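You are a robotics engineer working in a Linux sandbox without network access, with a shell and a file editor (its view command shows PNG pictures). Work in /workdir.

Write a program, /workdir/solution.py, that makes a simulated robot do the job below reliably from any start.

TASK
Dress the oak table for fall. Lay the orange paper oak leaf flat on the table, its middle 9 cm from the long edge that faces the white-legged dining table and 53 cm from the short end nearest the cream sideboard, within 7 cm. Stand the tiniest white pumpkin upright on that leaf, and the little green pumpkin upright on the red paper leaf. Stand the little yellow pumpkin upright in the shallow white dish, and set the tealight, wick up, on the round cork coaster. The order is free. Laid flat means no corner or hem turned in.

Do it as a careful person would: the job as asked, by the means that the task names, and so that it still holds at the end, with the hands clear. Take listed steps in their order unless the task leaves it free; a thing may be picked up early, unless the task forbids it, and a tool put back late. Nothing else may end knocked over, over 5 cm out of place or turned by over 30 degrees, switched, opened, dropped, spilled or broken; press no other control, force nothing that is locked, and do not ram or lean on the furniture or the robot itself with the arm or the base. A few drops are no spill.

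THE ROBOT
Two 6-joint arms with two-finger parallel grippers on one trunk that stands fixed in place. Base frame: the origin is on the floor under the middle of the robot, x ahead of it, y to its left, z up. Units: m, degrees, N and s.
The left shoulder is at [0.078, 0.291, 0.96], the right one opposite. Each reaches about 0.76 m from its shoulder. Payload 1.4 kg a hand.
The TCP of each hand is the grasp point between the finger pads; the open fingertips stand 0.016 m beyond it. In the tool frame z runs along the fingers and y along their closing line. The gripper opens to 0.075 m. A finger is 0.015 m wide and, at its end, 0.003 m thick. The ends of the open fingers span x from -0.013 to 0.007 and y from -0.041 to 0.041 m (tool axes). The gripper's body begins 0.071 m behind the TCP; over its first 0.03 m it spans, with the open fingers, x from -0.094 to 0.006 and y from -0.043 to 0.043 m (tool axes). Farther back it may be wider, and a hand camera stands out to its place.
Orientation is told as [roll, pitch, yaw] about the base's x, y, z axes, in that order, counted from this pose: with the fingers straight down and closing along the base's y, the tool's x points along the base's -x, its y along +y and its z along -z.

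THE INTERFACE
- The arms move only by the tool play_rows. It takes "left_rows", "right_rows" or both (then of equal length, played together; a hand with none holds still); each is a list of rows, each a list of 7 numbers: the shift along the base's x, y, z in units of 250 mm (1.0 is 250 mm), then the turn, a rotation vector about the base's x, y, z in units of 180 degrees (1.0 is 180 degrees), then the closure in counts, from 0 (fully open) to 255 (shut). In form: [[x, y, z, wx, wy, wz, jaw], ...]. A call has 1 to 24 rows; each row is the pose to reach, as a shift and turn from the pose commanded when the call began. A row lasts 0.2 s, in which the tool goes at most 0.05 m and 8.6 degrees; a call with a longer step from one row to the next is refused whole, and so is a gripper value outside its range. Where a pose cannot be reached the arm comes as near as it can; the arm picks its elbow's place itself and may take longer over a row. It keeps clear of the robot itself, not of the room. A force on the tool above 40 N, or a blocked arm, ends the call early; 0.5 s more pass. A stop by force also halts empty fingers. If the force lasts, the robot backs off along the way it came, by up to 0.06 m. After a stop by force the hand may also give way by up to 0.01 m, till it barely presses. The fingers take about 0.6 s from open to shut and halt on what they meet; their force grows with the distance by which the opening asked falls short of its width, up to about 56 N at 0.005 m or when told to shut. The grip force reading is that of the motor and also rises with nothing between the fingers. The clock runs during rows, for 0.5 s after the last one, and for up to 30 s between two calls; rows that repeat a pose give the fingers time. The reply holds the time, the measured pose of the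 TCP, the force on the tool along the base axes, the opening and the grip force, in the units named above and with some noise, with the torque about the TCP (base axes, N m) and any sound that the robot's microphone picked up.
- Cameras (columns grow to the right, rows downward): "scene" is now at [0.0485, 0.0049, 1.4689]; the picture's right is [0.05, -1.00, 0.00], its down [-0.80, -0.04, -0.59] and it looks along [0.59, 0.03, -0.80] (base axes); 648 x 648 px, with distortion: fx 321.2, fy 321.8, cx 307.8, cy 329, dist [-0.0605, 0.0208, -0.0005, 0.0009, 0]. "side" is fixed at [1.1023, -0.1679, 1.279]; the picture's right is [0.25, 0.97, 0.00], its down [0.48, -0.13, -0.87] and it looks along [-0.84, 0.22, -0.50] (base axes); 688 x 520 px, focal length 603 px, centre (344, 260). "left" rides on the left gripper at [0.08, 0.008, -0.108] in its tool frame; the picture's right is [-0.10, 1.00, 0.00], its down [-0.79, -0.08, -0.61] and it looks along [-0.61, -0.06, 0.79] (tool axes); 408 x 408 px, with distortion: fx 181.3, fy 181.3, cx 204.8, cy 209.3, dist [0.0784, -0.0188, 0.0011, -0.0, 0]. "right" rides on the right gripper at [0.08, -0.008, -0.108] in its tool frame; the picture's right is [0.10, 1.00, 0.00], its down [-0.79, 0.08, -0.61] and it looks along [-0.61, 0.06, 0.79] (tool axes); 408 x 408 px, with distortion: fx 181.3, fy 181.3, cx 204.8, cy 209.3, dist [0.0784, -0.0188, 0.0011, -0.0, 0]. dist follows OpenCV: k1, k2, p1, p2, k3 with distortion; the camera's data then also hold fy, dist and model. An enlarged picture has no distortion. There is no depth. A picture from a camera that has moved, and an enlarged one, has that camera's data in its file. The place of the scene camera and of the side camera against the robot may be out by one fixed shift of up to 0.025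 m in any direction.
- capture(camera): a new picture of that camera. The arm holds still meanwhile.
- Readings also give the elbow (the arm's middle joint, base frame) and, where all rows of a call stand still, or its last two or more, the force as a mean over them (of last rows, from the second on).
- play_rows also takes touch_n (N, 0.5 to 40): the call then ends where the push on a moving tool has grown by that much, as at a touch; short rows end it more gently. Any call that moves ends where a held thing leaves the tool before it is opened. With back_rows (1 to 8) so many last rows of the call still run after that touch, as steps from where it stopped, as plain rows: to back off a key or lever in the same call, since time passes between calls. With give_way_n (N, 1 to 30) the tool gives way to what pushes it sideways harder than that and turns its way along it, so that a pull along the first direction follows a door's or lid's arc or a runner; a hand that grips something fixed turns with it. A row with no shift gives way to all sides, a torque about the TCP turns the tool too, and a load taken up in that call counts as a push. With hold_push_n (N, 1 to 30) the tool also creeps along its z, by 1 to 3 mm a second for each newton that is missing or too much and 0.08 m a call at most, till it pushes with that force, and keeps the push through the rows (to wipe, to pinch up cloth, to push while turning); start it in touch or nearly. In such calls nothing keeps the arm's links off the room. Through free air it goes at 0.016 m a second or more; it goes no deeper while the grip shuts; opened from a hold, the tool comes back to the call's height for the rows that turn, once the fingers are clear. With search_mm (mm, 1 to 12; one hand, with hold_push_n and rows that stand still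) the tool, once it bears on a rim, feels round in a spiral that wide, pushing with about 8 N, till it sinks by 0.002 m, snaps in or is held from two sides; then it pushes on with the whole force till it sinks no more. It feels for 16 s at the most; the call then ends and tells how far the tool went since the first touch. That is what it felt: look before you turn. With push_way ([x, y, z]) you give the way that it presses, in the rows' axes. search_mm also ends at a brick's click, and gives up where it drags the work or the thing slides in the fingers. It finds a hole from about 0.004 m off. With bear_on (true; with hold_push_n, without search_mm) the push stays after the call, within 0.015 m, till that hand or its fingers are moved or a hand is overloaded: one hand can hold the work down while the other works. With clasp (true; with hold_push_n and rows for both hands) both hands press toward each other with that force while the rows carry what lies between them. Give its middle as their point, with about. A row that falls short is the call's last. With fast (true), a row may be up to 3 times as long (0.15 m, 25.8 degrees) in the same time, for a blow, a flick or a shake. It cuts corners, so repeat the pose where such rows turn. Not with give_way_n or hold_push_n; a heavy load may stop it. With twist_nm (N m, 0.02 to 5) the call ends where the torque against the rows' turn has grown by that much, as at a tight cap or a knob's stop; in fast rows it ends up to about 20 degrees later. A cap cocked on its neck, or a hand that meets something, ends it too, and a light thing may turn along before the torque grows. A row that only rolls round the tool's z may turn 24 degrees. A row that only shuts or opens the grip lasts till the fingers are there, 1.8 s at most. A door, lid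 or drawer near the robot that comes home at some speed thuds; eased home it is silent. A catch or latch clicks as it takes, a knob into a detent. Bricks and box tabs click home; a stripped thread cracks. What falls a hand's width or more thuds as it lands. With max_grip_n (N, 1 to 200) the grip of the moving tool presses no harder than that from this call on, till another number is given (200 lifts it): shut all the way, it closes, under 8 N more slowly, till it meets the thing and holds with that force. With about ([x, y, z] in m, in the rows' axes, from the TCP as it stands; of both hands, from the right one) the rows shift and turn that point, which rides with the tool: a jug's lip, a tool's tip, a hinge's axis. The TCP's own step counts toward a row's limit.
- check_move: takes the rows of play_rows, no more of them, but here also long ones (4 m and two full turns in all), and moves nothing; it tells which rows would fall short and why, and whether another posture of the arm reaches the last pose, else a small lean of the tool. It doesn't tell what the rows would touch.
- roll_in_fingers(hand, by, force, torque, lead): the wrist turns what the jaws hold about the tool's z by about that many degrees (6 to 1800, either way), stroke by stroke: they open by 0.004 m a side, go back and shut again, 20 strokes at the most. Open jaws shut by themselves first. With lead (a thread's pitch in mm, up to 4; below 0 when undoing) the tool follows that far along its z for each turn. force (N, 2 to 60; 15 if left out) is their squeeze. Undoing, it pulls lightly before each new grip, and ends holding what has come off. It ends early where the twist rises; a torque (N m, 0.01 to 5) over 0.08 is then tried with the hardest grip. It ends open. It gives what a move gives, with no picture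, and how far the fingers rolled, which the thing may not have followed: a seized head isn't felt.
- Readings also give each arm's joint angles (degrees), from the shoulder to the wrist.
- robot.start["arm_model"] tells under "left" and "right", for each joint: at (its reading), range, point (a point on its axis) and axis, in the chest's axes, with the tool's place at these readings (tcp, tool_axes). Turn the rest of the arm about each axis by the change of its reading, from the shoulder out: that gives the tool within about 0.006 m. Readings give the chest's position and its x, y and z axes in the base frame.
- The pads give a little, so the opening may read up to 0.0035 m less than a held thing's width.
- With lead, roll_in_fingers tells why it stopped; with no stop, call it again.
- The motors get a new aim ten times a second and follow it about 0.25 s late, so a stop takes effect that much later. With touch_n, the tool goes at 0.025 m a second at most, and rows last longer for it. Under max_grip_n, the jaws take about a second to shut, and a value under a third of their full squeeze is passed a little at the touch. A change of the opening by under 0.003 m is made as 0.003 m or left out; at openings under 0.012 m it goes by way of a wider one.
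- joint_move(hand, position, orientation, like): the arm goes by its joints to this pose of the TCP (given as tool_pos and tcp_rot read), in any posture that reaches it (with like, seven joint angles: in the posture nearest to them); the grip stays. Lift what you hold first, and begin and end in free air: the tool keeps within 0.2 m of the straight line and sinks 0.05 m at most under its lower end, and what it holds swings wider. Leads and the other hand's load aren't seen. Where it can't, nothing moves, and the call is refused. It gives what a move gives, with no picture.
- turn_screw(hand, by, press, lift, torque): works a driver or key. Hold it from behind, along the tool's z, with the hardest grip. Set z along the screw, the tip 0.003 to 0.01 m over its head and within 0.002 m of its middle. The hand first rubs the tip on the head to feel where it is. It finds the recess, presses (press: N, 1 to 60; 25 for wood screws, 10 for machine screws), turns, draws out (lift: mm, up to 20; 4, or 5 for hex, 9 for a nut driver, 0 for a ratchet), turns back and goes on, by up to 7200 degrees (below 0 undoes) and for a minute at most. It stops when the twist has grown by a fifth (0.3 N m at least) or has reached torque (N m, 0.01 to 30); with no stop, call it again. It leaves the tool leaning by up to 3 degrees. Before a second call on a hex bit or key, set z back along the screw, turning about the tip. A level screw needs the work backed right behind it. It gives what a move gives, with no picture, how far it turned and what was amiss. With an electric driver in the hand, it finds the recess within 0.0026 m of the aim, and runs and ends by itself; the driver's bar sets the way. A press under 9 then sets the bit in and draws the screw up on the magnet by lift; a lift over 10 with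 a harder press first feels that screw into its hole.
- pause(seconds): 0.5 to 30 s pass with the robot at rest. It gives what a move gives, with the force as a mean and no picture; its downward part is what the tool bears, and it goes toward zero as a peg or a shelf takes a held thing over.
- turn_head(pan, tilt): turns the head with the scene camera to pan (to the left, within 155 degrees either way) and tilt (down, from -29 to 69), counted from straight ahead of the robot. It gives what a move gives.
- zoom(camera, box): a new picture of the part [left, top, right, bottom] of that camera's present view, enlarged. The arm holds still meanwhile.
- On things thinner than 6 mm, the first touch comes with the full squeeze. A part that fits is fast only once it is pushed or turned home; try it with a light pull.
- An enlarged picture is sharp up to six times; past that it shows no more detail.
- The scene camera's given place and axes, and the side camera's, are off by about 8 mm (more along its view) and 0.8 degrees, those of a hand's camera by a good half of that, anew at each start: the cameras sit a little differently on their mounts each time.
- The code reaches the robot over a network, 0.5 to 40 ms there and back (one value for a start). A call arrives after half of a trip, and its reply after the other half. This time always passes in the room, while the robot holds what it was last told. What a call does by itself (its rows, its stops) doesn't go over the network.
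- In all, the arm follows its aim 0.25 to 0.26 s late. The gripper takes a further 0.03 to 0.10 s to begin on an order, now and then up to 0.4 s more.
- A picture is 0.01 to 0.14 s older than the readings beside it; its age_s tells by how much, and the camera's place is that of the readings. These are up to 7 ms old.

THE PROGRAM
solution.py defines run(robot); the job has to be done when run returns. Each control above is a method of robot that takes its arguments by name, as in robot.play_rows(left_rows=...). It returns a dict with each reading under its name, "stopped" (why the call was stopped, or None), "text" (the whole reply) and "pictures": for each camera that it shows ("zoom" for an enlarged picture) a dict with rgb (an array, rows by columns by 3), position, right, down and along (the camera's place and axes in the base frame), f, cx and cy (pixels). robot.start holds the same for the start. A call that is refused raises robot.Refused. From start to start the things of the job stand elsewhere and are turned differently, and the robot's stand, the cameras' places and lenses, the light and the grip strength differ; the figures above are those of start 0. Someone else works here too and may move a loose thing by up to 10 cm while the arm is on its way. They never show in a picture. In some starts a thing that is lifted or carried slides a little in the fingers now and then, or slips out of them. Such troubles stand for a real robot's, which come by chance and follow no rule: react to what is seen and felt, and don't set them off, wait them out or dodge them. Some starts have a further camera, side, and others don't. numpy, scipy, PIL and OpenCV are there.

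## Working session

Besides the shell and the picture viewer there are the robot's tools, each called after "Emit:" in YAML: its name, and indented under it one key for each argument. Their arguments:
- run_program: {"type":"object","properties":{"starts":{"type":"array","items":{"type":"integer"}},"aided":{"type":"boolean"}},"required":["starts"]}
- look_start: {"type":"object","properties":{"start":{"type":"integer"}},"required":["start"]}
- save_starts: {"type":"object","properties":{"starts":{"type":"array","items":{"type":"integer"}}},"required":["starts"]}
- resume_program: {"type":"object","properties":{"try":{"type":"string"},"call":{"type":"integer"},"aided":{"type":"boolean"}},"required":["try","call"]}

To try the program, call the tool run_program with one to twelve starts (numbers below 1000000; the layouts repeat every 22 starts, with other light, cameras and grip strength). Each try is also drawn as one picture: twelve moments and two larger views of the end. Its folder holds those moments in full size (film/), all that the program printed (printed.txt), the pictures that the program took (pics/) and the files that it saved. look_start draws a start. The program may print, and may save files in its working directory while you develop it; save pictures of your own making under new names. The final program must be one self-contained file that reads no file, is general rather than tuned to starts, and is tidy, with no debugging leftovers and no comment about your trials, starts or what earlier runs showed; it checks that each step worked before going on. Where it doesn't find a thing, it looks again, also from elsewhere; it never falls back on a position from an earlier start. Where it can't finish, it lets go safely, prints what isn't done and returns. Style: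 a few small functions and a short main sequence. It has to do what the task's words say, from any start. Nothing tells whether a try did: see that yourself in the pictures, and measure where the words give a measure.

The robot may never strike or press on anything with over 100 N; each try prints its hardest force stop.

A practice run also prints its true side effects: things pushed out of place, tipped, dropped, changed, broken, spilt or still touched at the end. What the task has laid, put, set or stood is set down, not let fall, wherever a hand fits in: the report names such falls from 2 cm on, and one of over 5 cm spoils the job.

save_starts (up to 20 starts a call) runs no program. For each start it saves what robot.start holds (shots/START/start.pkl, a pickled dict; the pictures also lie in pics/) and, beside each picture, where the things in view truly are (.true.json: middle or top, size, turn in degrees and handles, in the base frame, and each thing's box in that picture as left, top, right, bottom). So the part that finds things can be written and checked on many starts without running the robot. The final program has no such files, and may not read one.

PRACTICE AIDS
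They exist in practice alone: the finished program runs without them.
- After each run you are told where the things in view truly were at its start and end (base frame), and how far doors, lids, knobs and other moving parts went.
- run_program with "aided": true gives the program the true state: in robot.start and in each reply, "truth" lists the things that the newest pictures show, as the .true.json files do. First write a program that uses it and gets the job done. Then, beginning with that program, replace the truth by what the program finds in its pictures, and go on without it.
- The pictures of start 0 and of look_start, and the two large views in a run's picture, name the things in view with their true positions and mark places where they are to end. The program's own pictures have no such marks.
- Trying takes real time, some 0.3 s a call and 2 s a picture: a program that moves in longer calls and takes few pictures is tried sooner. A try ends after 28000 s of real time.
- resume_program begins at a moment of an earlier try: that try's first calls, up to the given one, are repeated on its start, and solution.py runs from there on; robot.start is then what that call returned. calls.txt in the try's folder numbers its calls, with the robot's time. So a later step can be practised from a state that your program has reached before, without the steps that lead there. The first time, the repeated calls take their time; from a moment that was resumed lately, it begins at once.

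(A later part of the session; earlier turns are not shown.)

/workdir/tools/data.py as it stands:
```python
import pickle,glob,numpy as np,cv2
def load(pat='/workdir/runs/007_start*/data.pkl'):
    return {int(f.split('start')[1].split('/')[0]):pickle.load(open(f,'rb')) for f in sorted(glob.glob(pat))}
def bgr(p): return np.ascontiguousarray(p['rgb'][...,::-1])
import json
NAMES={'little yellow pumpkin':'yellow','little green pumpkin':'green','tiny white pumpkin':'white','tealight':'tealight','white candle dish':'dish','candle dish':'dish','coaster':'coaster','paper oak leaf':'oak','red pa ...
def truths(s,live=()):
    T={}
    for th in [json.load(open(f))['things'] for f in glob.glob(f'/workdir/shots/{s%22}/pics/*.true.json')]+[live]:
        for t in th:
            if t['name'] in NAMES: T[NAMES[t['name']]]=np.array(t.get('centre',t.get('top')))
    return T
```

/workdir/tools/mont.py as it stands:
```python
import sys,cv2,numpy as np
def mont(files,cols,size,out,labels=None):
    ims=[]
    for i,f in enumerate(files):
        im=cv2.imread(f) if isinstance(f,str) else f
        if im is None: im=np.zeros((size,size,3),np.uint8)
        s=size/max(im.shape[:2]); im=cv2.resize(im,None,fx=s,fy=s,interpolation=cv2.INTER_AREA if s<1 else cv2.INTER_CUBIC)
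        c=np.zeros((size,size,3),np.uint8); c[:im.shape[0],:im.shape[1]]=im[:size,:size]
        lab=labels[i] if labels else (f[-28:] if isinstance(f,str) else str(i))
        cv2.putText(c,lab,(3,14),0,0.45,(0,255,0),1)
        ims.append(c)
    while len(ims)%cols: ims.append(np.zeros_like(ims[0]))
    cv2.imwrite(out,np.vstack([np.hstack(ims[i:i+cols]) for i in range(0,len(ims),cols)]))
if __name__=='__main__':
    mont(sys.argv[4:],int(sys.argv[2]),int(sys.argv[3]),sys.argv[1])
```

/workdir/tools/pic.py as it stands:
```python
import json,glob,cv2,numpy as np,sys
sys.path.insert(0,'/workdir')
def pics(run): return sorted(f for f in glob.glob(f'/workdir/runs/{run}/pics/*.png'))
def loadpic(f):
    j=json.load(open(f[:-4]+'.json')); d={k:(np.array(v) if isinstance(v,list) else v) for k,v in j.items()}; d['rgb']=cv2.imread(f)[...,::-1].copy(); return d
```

```bash
cd /workdir; sed -n 700,1045p main.py; cat debug.py; cat exp_drag.py
```

```text
    rolls = [0] if name == 'oak leaf' else [0, -45, 45, -70, 70, -90, 90]
    return Hold(FINGERTIP, KINDS[name].height, 0, np.r_[5:40:5, 40:74:2], rolls)


def hand_spheres(opening):
    """The fingers, the body, the wrist and the camera as rows of x, y, z, radius in tool axes."""
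    finger = [(x, out, z, radius) for z, out, radius, spread in (
        (0.013, 0.002, 0.003, (-0.010, 0.004)), (-0.003, 0.004, 0.004, (-0.014, 0.002)),
        (-0.02, 0.006, 0.006, (-0.03, -0.015, 0)), (-0.04, 0.010, 0.009, (-0.055, -0.028, -0.003)),
        (-0.058, 0.013, 0.013, (-0.081, -0.044, -0.007))) for x in spread]
    spheres = [(x, side * (opening / 2 + out), z, radius) for x, out, z, radius in finger for side in (-1, 1)]
    spheres += [(x, y, -0.086, 0.016) for x in (-0.078, -0.044, -0.01) for y in (-0.027, 0.027)]
    spheres += [(-0.044, 0, -0.125, 0.037), (-0.044, 0, -0.166, 0.04)]
    spheres += [(x, 0, -0.12, 0.009) for x in (0.015, 0.04, 0.06)]
    return np.array(spheres + [(x, y, z, 0.012) for x, z in ((0.083, -0.112), (0.09, -0.121)) for y in (-0.01, 0.01)])


def room_at(side, tcp, axes, spheres, obstacles):
    """For each pose, the least of the gaps to the table and to obstacles and of the spare reach."""
    joints, spare = joints_for(side, tcp, axes)
    centres = tcp[:, None] + spheres[:, :3] @ axes.transpose(0, 2, 1)
    radii = spheres[:, 3] + 0.02 * norm(spheres[:, :3], axis=1)
    over_table = (centres[..., 2] - radii - TABLE)[:, spheres[:, 2] < -0.03].min(1)
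    room = np.minimum(np.minimum(spare + 0.005, over_table), 2 * ROOMY)
    room[((joints < JOINT_LOW) | (joints > JOINT_HIGH)).any(1)] = -1
    alive = room > 0
    elbow, pitch_joint, _ = links(side, joints[alive])
    forearm = pitch_joint[:, None] + np.linspace(0, 1, 6)[:, None] * (elbow - pitch_joint)[:, None]
    gaps = obstacles.query(np.concatenate([centres[alive], forearm], 1), distance_upper_bound=0.07)[0]
    room[alive] = np.minimum(room[alive], (gaps - np.r_[radii, np.full(6, 0.04)]).min(1))
    return room


def way_out(axes):
    """The direction in which a hand comes and goes: along its fingers, but steeply."""
    lean = flat(-axes[..., 2])
    lean = lean * np.minimum(1, 0.45 / np.maximum(norm(lean, axis=-1, keepdims=True), 1e-9))
    return lean + UP * np.sqrt(1 - (lean ** 2).sum(-1, keepdims=True))


def stances(side, foot, hold, obstacles):
    """The clear poses at a thing among all tilts, rolls and swings of the hand.

    A little chance in their merit keeps a second attempt from being just like the first.
    """
    tilt, roll, swing = np.reshape(np.meshgrid(hold.tilts, hold.rolls, np.arange(-110, 111, 10)), (3, -1))
    axes = attitude(heading(foot - SHOULDERS[side]) + swing, tilt, roll)
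    tcp = foot + hold.height * UP - axes @ hold.point
    room, spheres = np.ones(len(tcp)), hand_spheres(hold.opening)
    for back in np.linspace(0, HOVER, 4):
        clear = room >= TIGHT
        room[clear] = np.minimum(room[clear], room_at(
            side, (tcp + back * way_out(axes))[clear], axes[clear], spheres, obstacles))
    strain = 6e-5 * (abs(tilt - 20) + abs(roll)) + 3e-5 * abs(swing) + 7e-4 * CHANCE.random(len(tcp))
    merit = room - 0.6 * np.maximum(room - ROOMY, 0) - strain
    return Stances(*(part[room >= TIGHT] for part in (tcp, axes, room, merit)))


def foot_of(scene, name):
    return scene.place(name) - KINDS[name].level * UP


def route(side, name, hold, start, end, obstacles):
    """The lowest clear way for a held thing between two poses, straight or by a detour; or None."""
    spheres = np.r_[hand_spheres(2 * KINDS[name].radius), [[*hold.point, KINDS[name].radius * 0.9]]]
    across = np.cross(unit(end[0] - start[0]), UP)

    def room(one, other, count=12):
        return room_at(side, *between(one, other, count), spheres, obstacles).min()

    for lift in (0.04, 0.07, 0.10, 0.13):
        first, last = (within_reach(side, (tcp + lift * UP, axes)) for tcp, axes in (start, end))
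        tcp, axes = (part[1] for part in between(first, last, 3))
        needed = np.clip(room(first, last, 2) - 0.002, TIGHT, ROOMY)
        for aside in (0, 0.04, -0.04, 0.08, -0.08, 0.12, -0.12):
            middle = tcp + aside * across, axes
            if min(room(first, middle), room(middle, last)) >= needed:
                return [first, middle, last]
    return None


def plan_carry(scene, name, goal, slack=0):
    """The best way to carry a thing so that it stays upright, or comes as near to it as can be."""
    hold, obstacles, steps = grasp_of(name), scene.obstacles(but=name), []
    stem = scene.stem(name)
    for side, shoulder in SHOULDERS.items():
        starts = stances(side, foot_of(scene, name), hold, obstacles)
        for short in np.arange(0, slack + 0.001, 0.007) if len(starts.tcp) else ():
            spot = goal + short * unit(flat(shoulder - goal))
            ends = stances(side, spot, hold, obstacles)
            lean = angle_of((stem @ starts.axes) @ (UP @ ends.axes).T)
            merits = starts.merit[:, None], ends.merit[None]
            total = np.minimum(*merits) + 0.2 * np.add(*merits) - 6e-4 * lean - 0.1 * short - 18 * short ** 2
            total[lean > angle_of(stem[2]) + 3] = -np.inf
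            if np.isfinite(total).any():
                here, there = np.unravel_index(total.argmax(), total.shape)
                steps.append(Step(total.max(), min(starts.room[here], ends.room[there]), carry, side, name, hold,
                                  (starts.tcp[here], starts.axes[here]), (ends.tcp[there], ends.axes[there]), spot))
    return next((step for step in best_first(steps)
                 if route(step.side, name, hold, step.start, step.end, obstacles)), None)


def plan_slide(scene, name, goal, slack=0):
    """The best way to slide a flat thing under the shut fingertips, which press ahead of its middle."""
    hold, obstacles, foot, steps = press_of(name), scene.obstacles(but=name), foot_of(scene, name), []
    ahead, radius = unit(goal - foot), KINDS[name].radius
    for side in SHOULDERS:
        tcp, axes, room, merit = stances(side, foot + 0.35 * radius * ahead, hold, obstacles)
        for short in np.unique(np.linspace(0, slack, 4)) if len(tcp) else ():
            way = np.linspace(0, 1, 10)[1:, None] * (goal - short * ahead - foot)
            beside = obstacles.query(foot + way[3:] + 0.004 * UP)[0].min() - radius
            rooms = [room_at(side, tcp + by, axes, hand_spheres(0), obstacles) for by in way[::2]]
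            least = np.minimum(np.min([room, *rooms], 0), beside + TIGHT)
            total = least + merit - room - 0.25 * short
            best = total.argmax()
            steps.append(Step(total[best], least[best], slide, side, name, hold, (tcp[best], axes[best]),
                              (tcp[best] + way[-1], axes[best]), foot + way[-1]))
    return next(iter(best_first(steps)), None)


def best_first(steps):
    return sorted((step for step in steps if step and step.room >= TIGHT), key=lambda step: -step.merit)


def plan_job(scene, name):
    job = JOBS[name]
    if np.isinf(scene.off_base(name)) or job.base in scene.open_jobs():
        return None
    goal = flat(scene.place(job.base)) + (TABLE + job.seat) * UP
    if name == 'oak leaf':
        return plan_slide(scene, name, goal, job.slack)
    if any(norm(flat(scene.places[other] - goal)) < KINDS[name].radius + KINDS[other].radius
           for other in SOLIDS if other != name and other in scene.places):
        return None
    return plan_carry(scene, name, goal, job.slack)


def free_spots(scene, name):
    """Bare places on the table for a thing; first those that are near it and easy for both arms."""
    spots = scene.corner + np.mgrid[0.07:0.45:0.03, 0.07:0.7:0.03].reshape(2, -1).T @ scene.axes
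    gaps = [norm(flat(spots - place), axis=1) - KINDS[other].radius
            for other, place in scene.places.items() if other != name]
    gaps += [scene.obstacles(but=name).query(spots)[0] - 0.02]
    from_here = norm(flat(spots - scene.place(name)), axis=1)
    reach = np.max([norm(flat(spots - shoulder), axis=1) for shoulder in SHOULDERS.values()], 0)
    free = (np.min(gaps, 0) > KINDS[name].radius + 0.025) & (from_here > 0.03)
    return spots[free][np.argsort((from_here + 2 * np.maximum(reach, 0.62))[free])]


def plan_help(scene, name, helpers):
    """A move after which a job can be done: the thing into reach, or another out of the way."""
    if np.isinf(scene.off_base(name)) or JOBS[name].base in scene.open_jobs():
        return None
    for helper in sorted(helpers, key=lambda other: other != name):
        if helper != name and not plan_job(scene.changed(helper, -UP), name):
            continue
        steps = []
        for spot in free_spots(scene, helper)[:50]:
            step = plan_carry(scene, helper, spot)
            if not step and helper == 'tealight':
                step = plan_slide(scene, helper, spot)
            then = step and plan_job(scene.changed(helper, spot + KINDS[helper].level * UP), name)
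            if then:
                steps.append(step._replace(merit=step.merit + then.merit + (step.action is carry)))
            if len(steps) == 8:
                break
        if steps:
            return best_first(steps)[0]
    return None


def next_step(scene, tries):
    """The first job with ample room, else the roomiest, else a move that makes one possible."""
    movable = [name for name in JOBS if name in scene.places and tries[name] < MOST_TRIES]
    jobs, tight = [name for name in scene.open_jobs() if name in movable], []
    for name in jobs:
        step = plan_job(scene, name)
        if step and step.room >= ROOMY:
            return step
        tight += [step] if step else []
    if tight:
        return max(tight, key=lambda step: step.room)
    helpers = [name for name in movable if name in SOLIDS]
    return next(filter(None, (plan_help(scene, name, helpers) for name in jobs)), None)


# ------------------------------------------------------------------ doing


def backed(pose, distance):
    return pose[0] + distance * way_out(pose[1]), pose[1]


def close_in(arm, head, scene, step, stops, tries):
    """Nears a thing look by look; returns by how much it stands off where it was planned.

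    A thing that the head keeps finding in its place is trusted to be there when a look fails.
    """
    (tcp, axes), planned, gap = step.start, scene.place(step.name), np.zeros(3)
    arm.opening = step.hold.opening
    arm.unfold(*backed(step.start, HOVER))
    for back in stops:
        if back < HOVER:
            arm.line(backed((tcp + gap, axes), back), stride=0.015)
        seen = arm.look().spot(step.name, planned + gap, 0.07 if back == HOVER else 0.02, scene.stem(step.name))
        gap = gap if seen is None else seen - planned
        lost = seen is None and tries < (5 if back == HOVER else 3)
        if lost or norm(flat(gap)) > 0.028 or joints_for(arm.side, tcp + gap, axes)[1] < -0.008:
            head.from_hand = {} if seen is None else {step.name: seen}
            arm.line(backed(arm.pose(), HOVER - back))
            raise Trouble(f'the {step.name} is not where it was thought to be')
    head.shift += flat(gap)
    return gap


def pick_up(arm, name, tcp, axes):
    if name == 'tealight':
        arm.line((tcp + 0.009 * UP, axes), stride=0.008)
        arm.feel_down(0.021)
        arm.line((flat(tcp) + (arm.pose()[0][2] + 0.002) * UP, axes))
    else:
        arm.line((tcp, axes), stride=0.008)
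    arm.set_fingers(0)
    if not 1.5 < arm.width() / KINDS[name].radius < 2.3:
        arm.set_fingers(OPEN)
        arm.line(backed(arm.pose(), HOVER), stride=0.015)
        raise Trouble(f'the fingers missed the {name}')


def bring(arm, scene, step, end):
    """Carries the held thing over its goal, and follows the dish if that has been moved.

    Returns the pose at which to set it down, which is where it stood if the way is barred.
    """
    start = here = arm.pose()
    into_dish, way_back = norm(flat(step.goal - scene.places.get('dish', 0))) < 0.045, []
    for _ in range(3):
        way = route(arm.side, step.name, step.hold, here, end, scene.obstacles(but=step.name))
        if way is None:
            break
        arm.line(way[0], stride=0.01)
        arm.line(*way[1:], stride=0.02)
        if not arm.holds():
            raise Trouble(f'the {step.name} has slipped out')
        seen = arm.look().spot('dish', scene.place('dish'), 0.14) if into_dish else None
        gap = np.zeros(3) if seen is None else flat(seen - scene.place('dish'))
        here, end, way_back = end, (end[0] + gap, end[1]), way[::-1] + way_back
        if norm(gap) < 0.025:
            return end
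        scene = scene.changed('dish', scene.place('dish') + gap)
        spheres, obstacles = hand_spheres(step.hold.opening), scene.obstacles(but=step.name)
        if room_at(arm.side, *between(end, end, 1), spheres, obstacles)[0] < 0:
            break
    if way_back:
        arm.line(*way_back, stride=0.02)
    return start


def set_down(arm, hold, tcp, axes):
    arm.line((tcp + 0.012 * UP, axes), stride=0.008)
    arm.feel_down(0.05)
    arm.set_fingers(hold.opening)
    arm.line(backed(arm.pose(), HOVER), stride=0.012)


def carry(arm, head, scene, step, tries):
    stops = (HOVER, 0.04) if step.name == 'tealight' else (HOVER, 0.04, 0.025)
    gap = close_in(arm, head, scene, step, stops, tries)
    pick_up(arm, step.name, step.start[0] + gap, step.start[1])
    end = step.end[0] + flat(gap) + (arm.pose()[0] - step.start[0]) * UP, step.end[1]
    set_down(arm, step.hold, *bring(arm, scene.shifted(gap), step, end))


def slide(arm, head, scene, step, tries):
    gap = close_in(arm, head, scene, step, (HOVER, 0.04) if step.name in SOLIDS else (), tries)
    (start, axes), (end, _) = step.start, step.end
    arm.line((start + gap + 0.018 * UP, axes), stride=0.01)
    if not arm.feel_down(0.05):
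        raise Trouble(f'the fingers did not meet the {step.name}')
    pressing = flat(gap) + (arm.pose()[0][2] - 0.008) * UP
    arm.line((flat(start) + pressing, axes), (flat(end) + pressing, axes), stride=0.008, free=False)
    arm.line((arm.pose()[0] + HOVER * UP, axes), stride=0.012)


def look_over(arms, scene, point, height):
    """The view of a hand from some height over a point of the table; None if neither gets there."""
    hold = Hold(np.zeros(3), height, OPEN, np.r_[-20:50:5], [0])
    for arm in sorted(arms.values(), key=lambda arm: norm(point - SHOULDERS[arm.side])):
        tcp, axes, _, merit = stances(arm.side, flat(point) + TABLE * UP, hold, scene.obstacles())
        if len(tcp):
            try:
                arm.unfold(tcp[merit.argmax()], axes[merit.argmax()])
                return arm.look()
            finally:
                arm.park()
    return None


def align(head, arms):
    """Lets a hand see one of the things, for the head camera's measures to be set by."""
    head.face_work()
    scene = head.survey()
    for name in (name for name in ('dish', 'coaster', *SOLIDS) if name in scene.places):
        view = look_over(arms, scene, scene.place(name), 0.12)
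        if view and (seen := view.spot(name, scene.place(name), 0.15)) is not None:
            head.from_hand = {name: seen}
            return


def take_stock(head, arms, before):
    """Surveys the table, and looks with the hands for what the head does not find."""
    scene = head.survey()
    spots = [place for name, place in before.items() if name not in scene.places]
    for spot in spots + [*scene.corner + SEARCH @ scene.axes]:
        missing = [name for name in KINDS if name not in scene.places]
        if missing and (view := look_over(arms, scene, spot, 0.15)):
            known = [(Sighting(2, place), name) for name, place in scene.places.items()]
            found = best_of(known + [(each, name) for name in missing for each in view.find(name, None, 0.01)])
            for name in set(found) & set(missing):
                scene = scene.changed(name, flat(found[name].place) + (TABLE + KINDS[name].level) * UP)
    before.update(scene.places)
    return scene


def attempt(robot, action, *arguments):
    try:
        return action(*arguments)
    except (Trouble, robot.Refused) as trouble:
        print(f'Trouble: {trouble}')
        return None


def run(robot):
    head, arms = Head(robot), {side: Arm(robot, side) for side in SHOULDERS}
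    for arm in arms.values():
        attempt(robot, arm.check_camera)
    attempt(robot, align, head, arms)
    tries, seen = Counter(), {}
    while (scene := attempt(robot, take_stock, head, arms, seen)) and (step := next_step(scene, tries)):
        tries[step.name] += 1
        attempt(robot, step.action, arms[step.side], head, scene, step, tries[step.name])
        attempt(robot, arms[step.side].park)
    left = scene.open_jobs() if scene else JOBS
    print(f'Not in place: {", ".join(left)}.' if left else 'The table is dressed.')


# ================= dev only =================
import time as _time, pickle as _pickle
np.set_printoptions(precision=1, suppress=True, linewidth=200)
_NAMES={'little yellow pumpkin':'yellow pumpkin','little green pumpkin':'green pumpkin','tiny white pumpkin':'white pumpkin','tealight':'tealight','white candle dish':'dish','coaster':'coaster','paper oak leaf':'oak leaf','red paper leaf':'red leaf'}
_T={}; _R=[None]; _log=open('log.txt','w')
def _p(*a): print(*a,file=_log,flush=True)
class _Robot:
    def __init__(s,r): s.r=r; s.start=r.start; s.Refused=r.Refused; s.n=0; s.t=0; s.pics=[]
    def __getattr__(s,k):
        f=getattr(s.r,k)
        def g(**kw):
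            r=f(**kw); s.n+=1; s.t=r.get('time',s.t)
            for t in r.get('truth',()) or ():
                if t['name'] in _NAMES and 'centre' in t: _T[_NAMES[t['name']]]=(np.array(t['centre']),t.get('tilt'))
            if r.get('stopped'): _p('  STOPPED',s.n,r['stopped'][:90])
            if 'sound' in r and r['sound']: _p('  SOUND',s.n,r['sound'])
            if k=='zoom': s.last=r['pictures']['zoom']
            return r
        return g
def _wrap(owner,name,after):
    f=getattr(owner,name) if owner else globals()[name]
    def g(*a,**k):
        r=f(*a,**k); after(r,*a,**k); return r
    setattr(owner,name,g) if owner else globals().__setitem__(name,g)
def _at(): return f'[{_R[0].n} {_R[0].t:.0f}s]'
def _err(n,p): return ((p-_T[n][0])[:2]*1000).round(0) if n in _T else ''
def _survey(sc,head):
    _p(_at(),'survey shift',head.shift*1000,' '.join(f"{n[:3]}{_err(n,p)}" for n,p in sc.places.items()),'MISSING',[n for n in KINDS if n not in sc.places],'off',{n[:3]:round(min(sc.off_base(n),9)*1000) for n in JOBS},'tilts',{n[:3]:t[1] for n,t in _T.items() if t[1]},'tipped',{n[:3]:int(angle_of(a[2])) for n,a in sc.tipped.items()})
_wrap(Head,'survey',_survey)
def _step(st,sc,tries):
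    if st:
        z=st.start[1][:,2]; _p(_at(),'STEP',st.action.__name__,st.name,st.side,f'room {st.room*1000:.0f} tilt {np.degrees(np.arccos(-z[2])):.0f} roll {np.degrees(np.arctan2(st.start[1][2,1],-st.start[1][2,0])):.0f}','from',st.start[0]*1000,'to',st.goal*1000)
_wrap(None,'next_step',_step)
def _follow(r,arm,way,stride=0.03,free=True):
    want=pose_of(arm.side,np.array(way[-1])); p=arm.pose()
    _p(_at(),'   move' if free else '   touch',f'z {p[0][2]*1000:.1f}','err',(p[0]-want[0])*1000,'dq',(arm.joints()-way[-1]).round(2).tolist(),'F',arm.reply[arm.side+'_wrist_force'],f'w {arm.width()*1000:.1f}')
_wrap(Arm,'follow',_follow)
_wrap(Arm,'set_fingers',lambda r,arm,o:_p(_at(),'  fingers',o,f'w {arm.width()*1000:.1f}',arm.reply[arm.side+'_grip_force'],'fr',arm.friction.round(2).tolist()))
_wrap(Arm,'feel_down',lambda r,arm,*a,**k:_p(_at(),'  felt',r,f'z {arm.pose()[0][2]*1000:.1f}'))
_wrap(None,'mount_error',lambda r,*a:_p(_at(),'  mount',None if r is None else r*1000))
def _spot(r,v,name,expected,*a,**k):
    _p(_at(),'  spot',name,None if r is None else ((r-expected)*1000,f'dz {(r[2]-TABLE-KINDS[name].level)*1000:.1f}','vs true',_err(name,r)),'q',[round(float(s.quality),2) for s in v.find(name,expected,0.011)][:1] if r is None or _VERBOSE else '')
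_VERBOSE=True
_wrap(View,'stem_of',lambda r,v,kind,place:_p(_at(),'  stem',kind.colour,(r*100).round(),int(angle_of(r[2]))))
_wrap(View,'spot',_spot)
_run=run
def run(robot):
    _R[0]=_Robot(robot); t=_time.time()
    _run(_R[0]); _p('real',_time.time()-t)
_print=print
def print(*a,**k):
    _print(*a,**k)
    if 'file' not in k: _print('PRINT',*a,file=_log,flush=True)



def run(robot):
    global SPAN
    SPAN=.516
    robot=_R[0]=_Robot(robot)
    arms={s:Arm(robot,s) for s in SHOULDERS}; robot.turn_head(pan=15,tilt=54); robot.zoom(camera='scene',box=[0,0,648,648])
    for side,way,swing,tilt,angle in (('right',1,-8,70,8),('left',-1,0,68,9),('right',1,25,60,7)):
        arm=arms[side]; arm.restate_aim(); arm.opening=0; S=SHOULDERS[side]
        gap=np.array([-.004,0,.02])
        T=_T['tealight'][0].copy(); T[2]=TABLE+.015
        def best():
            axes=attitude(heading(T+gap-S)+way*swing,tilt,way*90); fwd=unit(flat(axes[:,2]))
            for off in np.arange(.012,-.03,-.001):
                tcp=T+gap+fwd*off-.011*UP-axes@[.007+.019+.004,0,.016]
                if joints_for(side,tcp,axes)[1]>0: return off,tcp,axes
        off,start,axes=best(); _print('x axis',axes[:,0]*10)
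        arm.unfold(*backed((start,axes),HOVER))
        for back in (HOVER,.05):
            arm.line(backed((start,axes),back),stride=.015); seen=arm.look().spot('tealight',T+gap,.05)
            if seen is not None: gap=seen-T
            off,start,axes=best()
        arm.line((start+.025*UP,axes),stride=.01); arm.feel_down(.05); z=arm.pose()[0][2]; arm.picture()
        q=joints_for(side,flat(start)+(z+.001)*UP,axes)[0]; t0=_T['tealight'][0].copy(); moved=[]
        for part in (.25,.5,.75,1):
            arm.follow([q+[way*angle*part,0,0,0,0,0]],stride=.006,free=False); arm.picture()
            moved.append([round(norm(flat(_T['tealight'][0]-s))*1000) for s in SHOULDERS.values()]+[round((arm.pose()[0][2]-z)*1000)])
        arm.line((arm.pose()[0]+.05*UP,axes),stride=.012)
        _print('TEST',side,'off',round(off*1000),'gap',gap*1000,'contact dz',round((z-start[2])*1000,1),'at press',(t0-T)[:2]*1000,'L,R,z',moved,_T['tealight'][0]*1000)
        arm.park(); robot.zoom(camera='scene',box=[0,0,648,648])
```

```bash
cd /workdir; ls runs | tail -8; cat runs/020_start10/log.txt | cut -c1-220 | head -90; cat runs/020_start10/printed.txt; cat tools/callpic.py
```

```text
016_start5
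016_start7
016_start8
016_start9
017_start9
018_start10
019_start0
020_start10
[6 289s]    move z 892.1 err [-0.7 -1.1  2.3] dq [-0.09, -0.51, 0.65, -0.35, 0.09, -0.15] F [1.5, 0.0, 2.0] w 0.5
[7 290s]    move z 889.0 err [-1.1 -0.1 -0.8] dq [0.03, -0.2, 0.57, -0.37, -0.05, -0.19] F [-3.7, -1.7, 2.1] w 0.5
[8 290s]   spot tealight (array([-10.4,   4.9,   9.5]), 'dz 29.5', 'vs true', array([-14.,   5.])) q [0.75]
[9 291s]    move z 861.2 err [-1.  -0.7 -2.4] dq [-0.02, -0.08, 0.49, -0.1, -0.02, 0.13] F [-13.5, -5.3, 4.3] w 0.5
[10 291s]   spot tealight (array([ 3.3,  1.3, -4.6]), 'dz 24.9', 'vs true', array([-11.,   6.])) q [0.62]
[11 293s]    move z 838.6 err [-0.  -0.3 -0.8] dq [-0.01, 0.04, 0.05, -0.1, -0.05, -0.2] F [-15.3, -4.3, 3.3] w 0.5
[12 294s]    touch z 837.4 err [ 1.2 -0.3  1. ] dq [-0.03, 0.33, -0.46, -0.37, -0.06, -0.01] F [4.9, 1.4, 0.0] w 0.5
[13 294s]    touch z 836.9 err [ 1.1 -0.5  3.5] dq [-0.05, -0.19, 0.02, -0.34, -0.04, -0.01] F [0.9, 0.1, 0.5] w 0.5
[13 294s]   felt True z 836.9
[15 296s]    touch z 832.0 err [-2.2  0.  -5.9] dq [0.11, -0.12, 0.67, 0.46, -0.23, -0.07] F [0.3, 0.4, -1.0] w 0.5
[17 297s]    touch z 840.7 err [0.4 0.9 2.8] dq [0.1, -0.09, -0.31, 0.2, -0.21, -0.04] F [-4.9, -2.4, 1.8] w 0.5
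[19 299s]    touch z 840.4 err [0.5 1.2 2.5] dq [0.09, 0.17, -0.86, 0.6, -0.11, -0.07] F [8.9, 2.5, -1.9] w 0.5
[21 300s]    touch z 836.9 err [-0.5  0.  -1. ] dq [0.06, -0.1, 0.23, 0.07, -0.16, -0.04] F [-0.1, -0.6, 0.1] w 0.5
[23 302s]    move z 882.2 err [-0.6  0.4 -4.7] dq [-0.01, 0.43, -0.03, -0.11, 0.27, 0.08] F [8.3, 4.3, -2.2] w 0.5
[25 304s]   fingers 0.075 w 75.1 0.0 fr [0.2, 1.05, 0.62, 0.52, 0.32, 0.25]
[28 316s]    move z 1065.3 err [-1.5 -2.4  0.6] dq [-0.07, 0.54, -0.55, -0.09, 0.14, 0.12] F [0.9, -0.7, -0.9] w 75.1
[34 330s]    move z 887.0 err [-2.1 -1.5 -3.4] dq [-0.13, 0.03, 0.55, -0.37, -0.15, 0.2] F [-6.8, 1.5, 2.8] w 0.0
[35 330s]    move z 888.9 err [ 0.8  2.  -1.5] dq [0.13, 0.11, 0.04, -0.06, 0.22, -0.08] F [-8.5, 1.3, 1.9] w 0.0
[36 330s]   spot tealight (array([  8.1,   4. , -33.2]), 'dz -13.2', 'vs true', array([4., 4.])) q [0.67]
[37 332s]    move z 819.5 err [-0.7 -0.1 -2. ] dq [0.01, 0.12, -0.32, 0.81, -0.16, 0.04] F [-11.3, 2.4, 3.5] w 0.0
[38 332s]   spot tealight (array([-2.3, -2.6,  1.8]), 'dz -11.4', 'vs true', array([2., 1.])) q [0.58]
[39 333s]    move z 791.1 err [ -2.7   2.1 -12.5] dq [0.11, 0.92, -0.27, 0.87, -0.06, -0.09] F [12.7, -2.5, -5.1] w 0.0
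[40 334s]    touch z 789.6 err [ -0.7   2.  -11. ] dq [0.14, 1.83, -1.83, 0.71, -0.05, 0.01] F [8.3, -1.5, -2.3] w 0.0
[41 335s]    touch z 786.2 err [ -1.9   2.  -11.4] dq [0.14, 1.08, -0.19, -0.18, -0.14, 0.05] F [8.7, -1.8, -3.1] w 0.0
[42 336s]    touch z 783.6 err [ -0.8   3.1 -11. ] dq [0.24, 1.74, -1.84, 1.01, -0.13, 0.07] F [0.8, 0.0, -0.3] w 0.0
[43 337s]    touch z 781.3 err [ -0.8   1.8 -10.3] dq [0.14, 2.2, -2.95, 1.67, -0.14, 0.07] F [0.9, 0.1, 0.9] w 0.0
[44 337s]    touch z 785.8 err [ 1.5  0.9 -2.8] dq [0.12, 2.01, -3.18, 0.76, -0.1, 0.09] F [7.6, -2.1, -1.1] w 0.0
[45 338s]    touch z 784.5 err [ 1.7  0.8 -1.1] dq [0.12, 1.87, -3.18, 0.81, -0.1, 0.08] F [0.0, 0.3, 0.9] w 0.0
[46 339s]    touch z 778.6 err [ 0.6  1.3 -4. ] dq [0.13, 2.68, -5.06, 2.89, -0.1, 0.11] F [2.6, -0.1, -0.3] w 0.0
[47 340s]    touch z 793.2 err [ 5.3 -0.6 13.6] dq [0.05, 1.5, -4.77, 1.55, 0.06, 0.07] F [-3.8, 2.3, 4.7] w 0.0
[47 340s]   felt True z 793.2
[49 341s]    touch z 795.9 err [ 0.6 -0.6  1.7] dq [-0.07, -0.35, 1.38, -2.24, 0.19, 0.19] F [-6.3, 1.9, 0.6] w 0.0
[51 343s]    touch z 796.0 err [0.2 0.5 1.8] dq [0.07, -0.4, 0.49, -0.18, -0.14, 0.15] F [1.3, 0.1, -0.6] w 0.0
[53 344s]    touch z 799.6 err [2.  0.4 5.4] dq [0.13, -0.03, -0.67, 0.1, -0.2, 0.0] F [7.4, -2.8, -4.0] w 0.0
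[55 346s]    touch z 792.1 err [-0.5  0.9 -2.1] dq [0.04, -0.19, 0.7, -0.32, 0.06, 0.0] F [1.4, -0.4, -0.2] w 0.0
[57 347s]    move z 822.4 err [ -4.8   2.5 -19.7] dq [0.11, 0.89, 1.29, -0.48, -0.48, 0.19] F [-1.7, 1.9, -2.1] w 0.0
[59 349s]   fingers 0.075 w 75.1 0.0 fr [0.23, 0.66, 0.22, 0.47, 0.35, 0.28]
[62 362s]    move z 1064.0 err [ 0.8 -1.9 -0.7] dq [-0.02, -0.28, 0.35, 0.13, 0.12, 0.16] F [2.6, -4.6, -5.7] w 75.1
x axis [-2.4  9.7 -0. ]
TEST right off 12 gap [-11.1   6.2  24.9] contact dz 22.5 at press [0. 0.] L,R,z [[779, 770, -5], [779, 770, 4], [779, 770, 4], [779, 770, 0]] [774. -11. 788.]
x axis [-4.  -9.2 -0. ]
TEST left off -20 gap [  1.8   1.4 -11.4] contact dz 14.6 at press [0. 0.] L,R,z [[779, 770, 3], [779, 770, 3], [779, 770, 6], [779, 770, -1]] [774. -11. 788.]
Traceback (most recent call last):
  File "solution.py", line 1116, in run
    off,start,axes=best(); _print('x axis',axes[:,0]*10)
    ^^^^^^^^^^^^^^
TypeError: cannot unpack non-iterable NoneType object
"""callpic.py run:call ... -> montage of the zoom pictures taken at those calls"""
from pic import *; from mont import mont
def zoomfile(run,call):
    zooms=[int(l.split()[0]) for l in open(f'/workdir/runs/{run}/calls.txt') if l.split()[-1]=='zoom']
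    return [f for f in pics(run) if 'zoom' in f][zooms.index(call)]
if __name__=='__main__':
    A=[a.split(':') for a in sys.argv[1:]]
    mont([zoomfile(r,int(c)) for r,c in A],min(4,len(A)),400,'/workdir/view/a.png',[r+':'+c for r,c in A])
```

```bash
cd /workdir/tools; python3 callpic.py 020_start10:10 020_start10:14 020_start10:18 020_start10:22 020_start10:38 020_start10:48 020_start10:52 020_start10:56; ls ../runs/020_start10 ../runs/020_start10/film
```

```text
../runs/020_start10:
calls.txt
film
film.png
log.txt
pics
printed.txt
solution.py

../runs/020_start10/film:
00_275s.png
01_275s.png
02_290s.png
03_290s.png
04_309s.png
05_309s.png
06_329s.png
07_329s.png
08_347s.png
09_347s.png
10_363s.png
11_363s.pngTraceback (most recent call last):
  File "/workdir/tools/callpic.py", line 8, in <module>
    mont([zoomfile(r,int(c)) for r,c in A],min(4,len(A)),400,'/workdir/view/a.png',[r+':'+c for r,c in A])
          ~~~~~~~~^^^^^^^^^^
  File "/workdir/tools/callpic.py", line 5, in zoomfile
    return [f for f in pics(run) if 'zoom' in f][zooms.index(call)]
                                                 ~~~~~~~~~~~^^^^^^
ValueError: 18 is not in list
```

View /workdir/view/a.png

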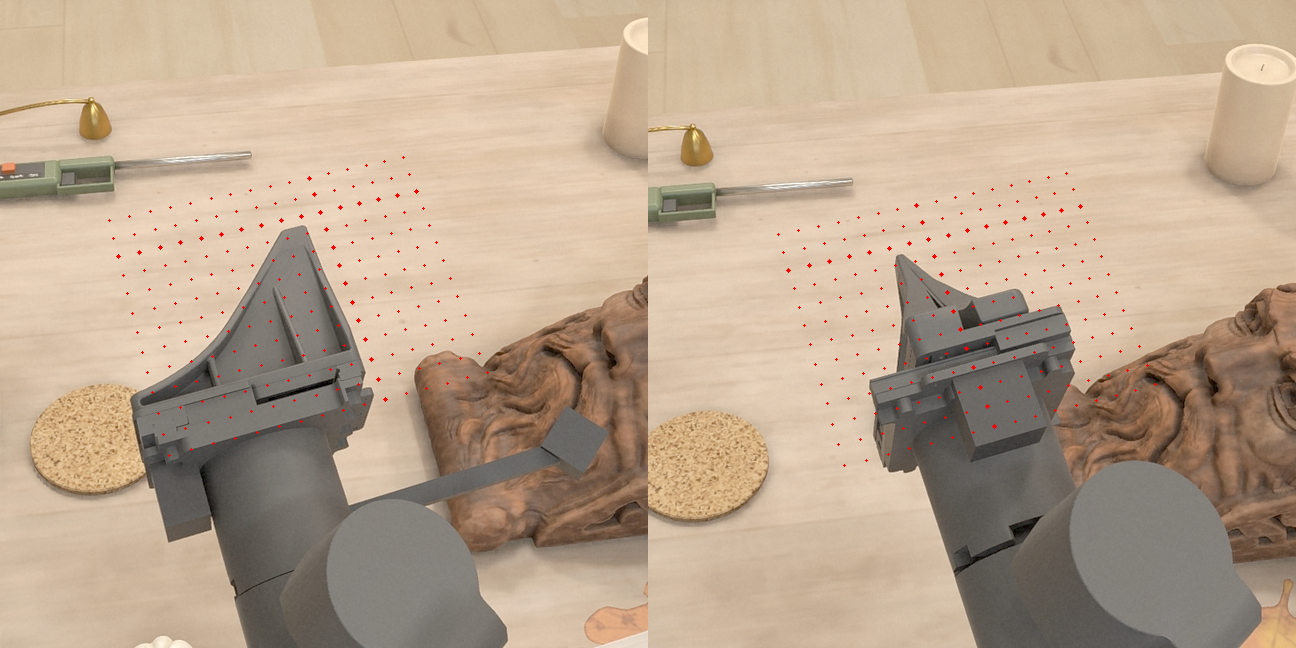

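```bash
cd /workdir/tools; grep zoom ../runs/020_start10/calls.txt | awk '{print $1}' | tr '\n' ' '; head -3 ../runs/020_start10/calls.txt; ls ../runs/020_start10/pics | grep -v json | tr '\n' ' '
```

```text
4 7 10 14 17 20 22 24 26 28 29 31 33 34 35 36 39 44 46 47 48 49 52 54 56 76 78 80 81 82 83 86 88 90 96 110 112 113 114 115 130 132 133 134 135 150 152 153 154 155 158 160 162 182 188 190 194 196 198 200 202 210 216 218 228 230 232 234 236 244 1 5.5 s play_rows
2 7.0 s play_rows
3 7.7 s joint_move
214_zoom.png 221_zoom.png 223_zoom.png 227_zoom.png 229_zoom.png 231_zoom.png 233_zoom.png 235_zoom.png 244_zoom.png 251_zoom.png 253_zoom.png 263_zoom.png 265_zoom.png 267_zoom.png 269_zoom.png 271_zoom.png 280_zoom.png 
```

```bash
cd /workdir/runs/020_start10/pics; python3 /workdir/tools/mont.py /workdir/view/a.png 4 400 223_zoom.png 227_zoom.png 231_zoom.png 235_zoom.png 253_zoom.png 263_zoom.png 267_zoom.png 271_zoom.png
```

```text
(no output)
```

View /workdir/view/a.png

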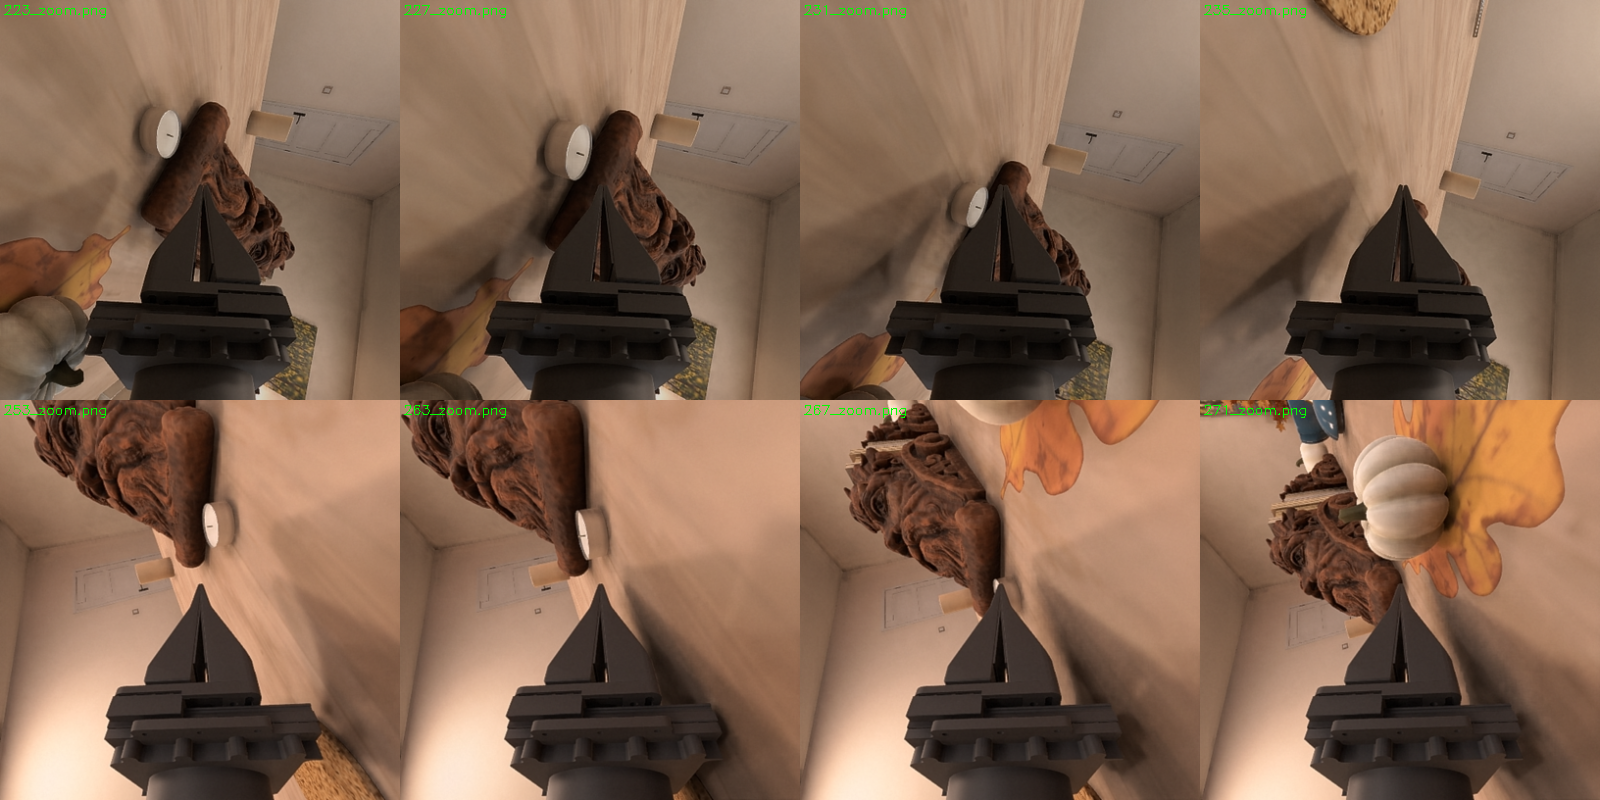

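View /workdir/runs/020_start10/pics/214_zoom.png

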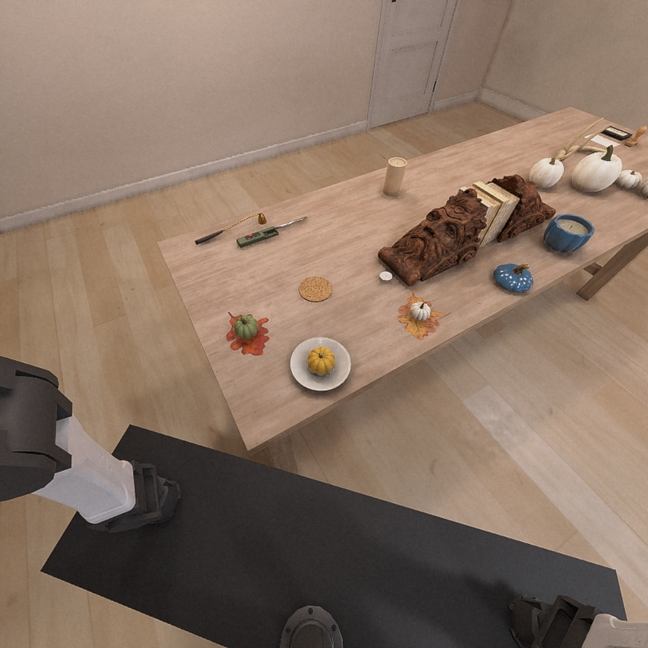

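```bash
cd /workdir; cat tools/ed.py; cat tools/off2.py; cat tools/res.py; cat tools/lg.sh
```

```text
s=open('/workdir/main.py').read()
def rep(a,b,count=1):
    global s
    assert s.count(a)==count,(s.count(a),a[:80])
    s=s.replace(a,b)
def block(start,end,new):
    global s
    i=s.index(start); j=s.index(end,i+1) if end else len(s)
    s=s[:i]+new+s[j:]
def save(): open('/workdir/main.py','w').write(s)
from off import *
refs=pickle.load(open('/workdir/tools/refs.pkl','rb'))
for s in map(int,sys.argv[1:]) if len(sys.argv)>1 else range(22):
    sc=layout(s,refs[{10:10,14:36,11:36,17:36}.get(s,43)]); t=time.time()
    out,left=play(sc); print(s,f'{time.time()-t:.0f}s',' | '.join(out),'LEFT '+str(left) if left else '',flush=True)
"""one line per try from the debug log"""
import sys,glob,re
for d in sorted(glob.glob(f'/workdir/runs/{sys.argv[1]}_*'),key=lambda x:int(x.split('start')[1])):
    L=open(d+'/log.txt').read().split('\n'); out=[]
    for l in L:
        if m:=re.search(r'STEP (\w+) (\w+)( \w+)? (left|right) room (\d+) tilt (\d+) roll (-?\d+)',l): out.append(f"{m[2][:3]}{'~' if m[1]=='slide' else ''}.{m[4][0]}{m[6]}"+(f'r{m[7]}' if int(m[7]) else '')+(f'({m[5]})' if int(m[5])<12 else ''))
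        elif 'Trouble' in l: out.append('!'+('slip' if 'left the tool' in l else 'moved' if 'not where' in l else l[15:60]))
        elif 'felt False' in l: out.append('?nofeel')
        elif 'SOUND' in l: out.append('SOUND')
        elif 'MISSING' in l and 'MISSING []' not in l: out.append('miss'+re.search(r'MISSING (\[.*?\])',l)[1])
    sv=[l for l in L if 'survey' in l]
    print(d.split('/')[-1][4:],' '.join(out),'|',re.sub("[' ]",'',sv[-1].split(' off ')[1]) if sv else '')
#!/bin/sh
# short log of a run: no move lines
grep -v -e '  move' -e '  touch' -e ' mount' -e '  stem' /workdir/runs/$1/log.txt | sed -e 's/array//g' -e "s/'//g" -e 's/  */ /g' -e 's/ fr \[.*//' -e 's/MISSING \[\] //' -e 's/  *tilts {} tipped {}//' | cut -c1-${2:-200}
```

```bash
cd /workdir; cat tools/off.py
```

```text
"""offline planner test: true layouts + clutter from a saved picture"""
import sys,time,pickle,glob,json; sys.path.insert(0,'/workdir')
import main as M, numpy as np
from data import *
np.set_printoptions(precision=3,suppress=True,linewidth=200)
LONG={'yellow':'yellow pumpkin','green':'green pumpkin','white':'white pumpkin','tealight':'tealight','dish':'dish','coaster':'coaster','oak':'oak leaf','red':'red leaf'}
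A=load()
def seen(s):
    from t5 import calibrated
    _,x=calibrated(s,A[s]['D'][2]); pan=M.heading(np.array(A[s]['D'][1]['pic']['along']))
    T=truths(s,A[s]['D'][1]['truth']); around=M.turn(2,pan)@[0.55,0,M.TABLE]
    v=M.View(A[s]['D'][2]['pic'],x[3:],around); P={n:v.find(n)[0].place for n in M.KINDS if v.find(n)}
    d=np.median([M.flat(T[k]-P[n]) for k,n in LONG.items() if n in P],0)
    w=M.View(A[s]['D'][1]['pic'],x[3:],around); c,ax=M.table_frame(w,np.array([*P.values()]))
    return M.Scene(P,{},c,ax,M.clutter_in(w,c,ax,P)).shifted(d),T
def layout(s,ref):
    T=truths(s)
    for f in glob.glob(f'/workdir/shots/{s+22}/pics/*.true.json'):
        for t in json.load(open(f))['things']:
            if t['name'] in NAMES and NAMES[t['name']] not in T: T[NAMES[t['name']]]=np.array(t.get('centre',t.get('top')))
    right=M.unit(M.flat(T['oak']-T['goal'])); yaw=round((M.heading(right)+90)/45)*45; ax=(M.turn(2,yaw)*[1,-1,1]).T[:2]
    c=T['goal']-np.array([.09,.53])@ax
    loc=(ref.clutter-ref.corner)@ref.axes.T
    return M.Scene({n:np.r_[T[k][:2],M.TABLE+M.KINDS[n].level] for k,n in LONG.items()},{},c,ax,c+loc@ax+(ref.clutter[:,2:]-M.TABLE)*M.UP)
def describe(st):
    def a(p): 
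        z=p[1][:,2]; return f"y{M.heading(z)-M.heading(p[0]-M.SHOULDERS[st.side]):.0f}"
    z=st.start[1][:,2]; t=np.degrees(np.arccos(-z[2])); roll=np.degrees(np.arctan2(st.start[1][2,1],-st.start[1][2,0]))
    return f"{st.name[:3]}{'~' if st.action is M.slide else ''} {st.side[0]} r{st.room*1000:.0f} t{t:.0f}"+(f" ro{roll:.0f}" if abs(roll)>1 else '')+f" {a(st.start)}>{a(st.end)}"
def play(sc):
    out=[]
    for _ in range(10):
        st=M.next_step(sc,M.Counter())
        if st is None: break
        lift=''
        if st.action is M.carry:
            w=M.route(st.side,st.name,st.hold,st.start,st.end,sc.obstacles(but=st.name)); l=round((w[0][0]-st.start[0])[2]*100); lift=f' L{l}' if l>4 else ''
        sc=sc.changed(st.name,st.goal+M.KINDS[st.name].level*M.UP); off=sc.off_base(st.name)*1000
        out.append(describe(st)+lift+(f' o{off:.0f}' if off>1 else ''))
    return out,sc.open_jobs()
if __name__=='__main__':
    refs={s:seen(s) for s in A}
    import cv2; from mont import mont
    ims=[]
    for s,(sc,T) in refs.items():
        print(s,len(sc.places),(sc.place('leaf spot')-T['goal'])*1000,len(sc.clutter))
        im=np.zeros((300,560,3),np.uint8); loc=(sc.clutter-sc.corner)@sc.axes.T
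        for (u,v),z in zip(loc,sc.clutter[:,2]): cv2.circle(im,(int(v*500),299-int(u*500)),2,(80,int((z-.78)*1200),255),-1)
        for n,p in sc.places.items(): u,v=(p-sc.corner)@sc.axes.T; cv2.circle(im,(int(v*500),299-int(u*500)),int(M.KINDS[n].radius*500),(0,255,0),1)
        ims.append(im)
    cv2.imwrite('/workdir/view/a.png',np.vstack([np.hstack(ims[i:i+2]) for i in range(0,8,2)]))
    pickle.dump({s:r[0] for s,r in refs.items()},open('/workdir/tools/refs.pkl','wb'))
```

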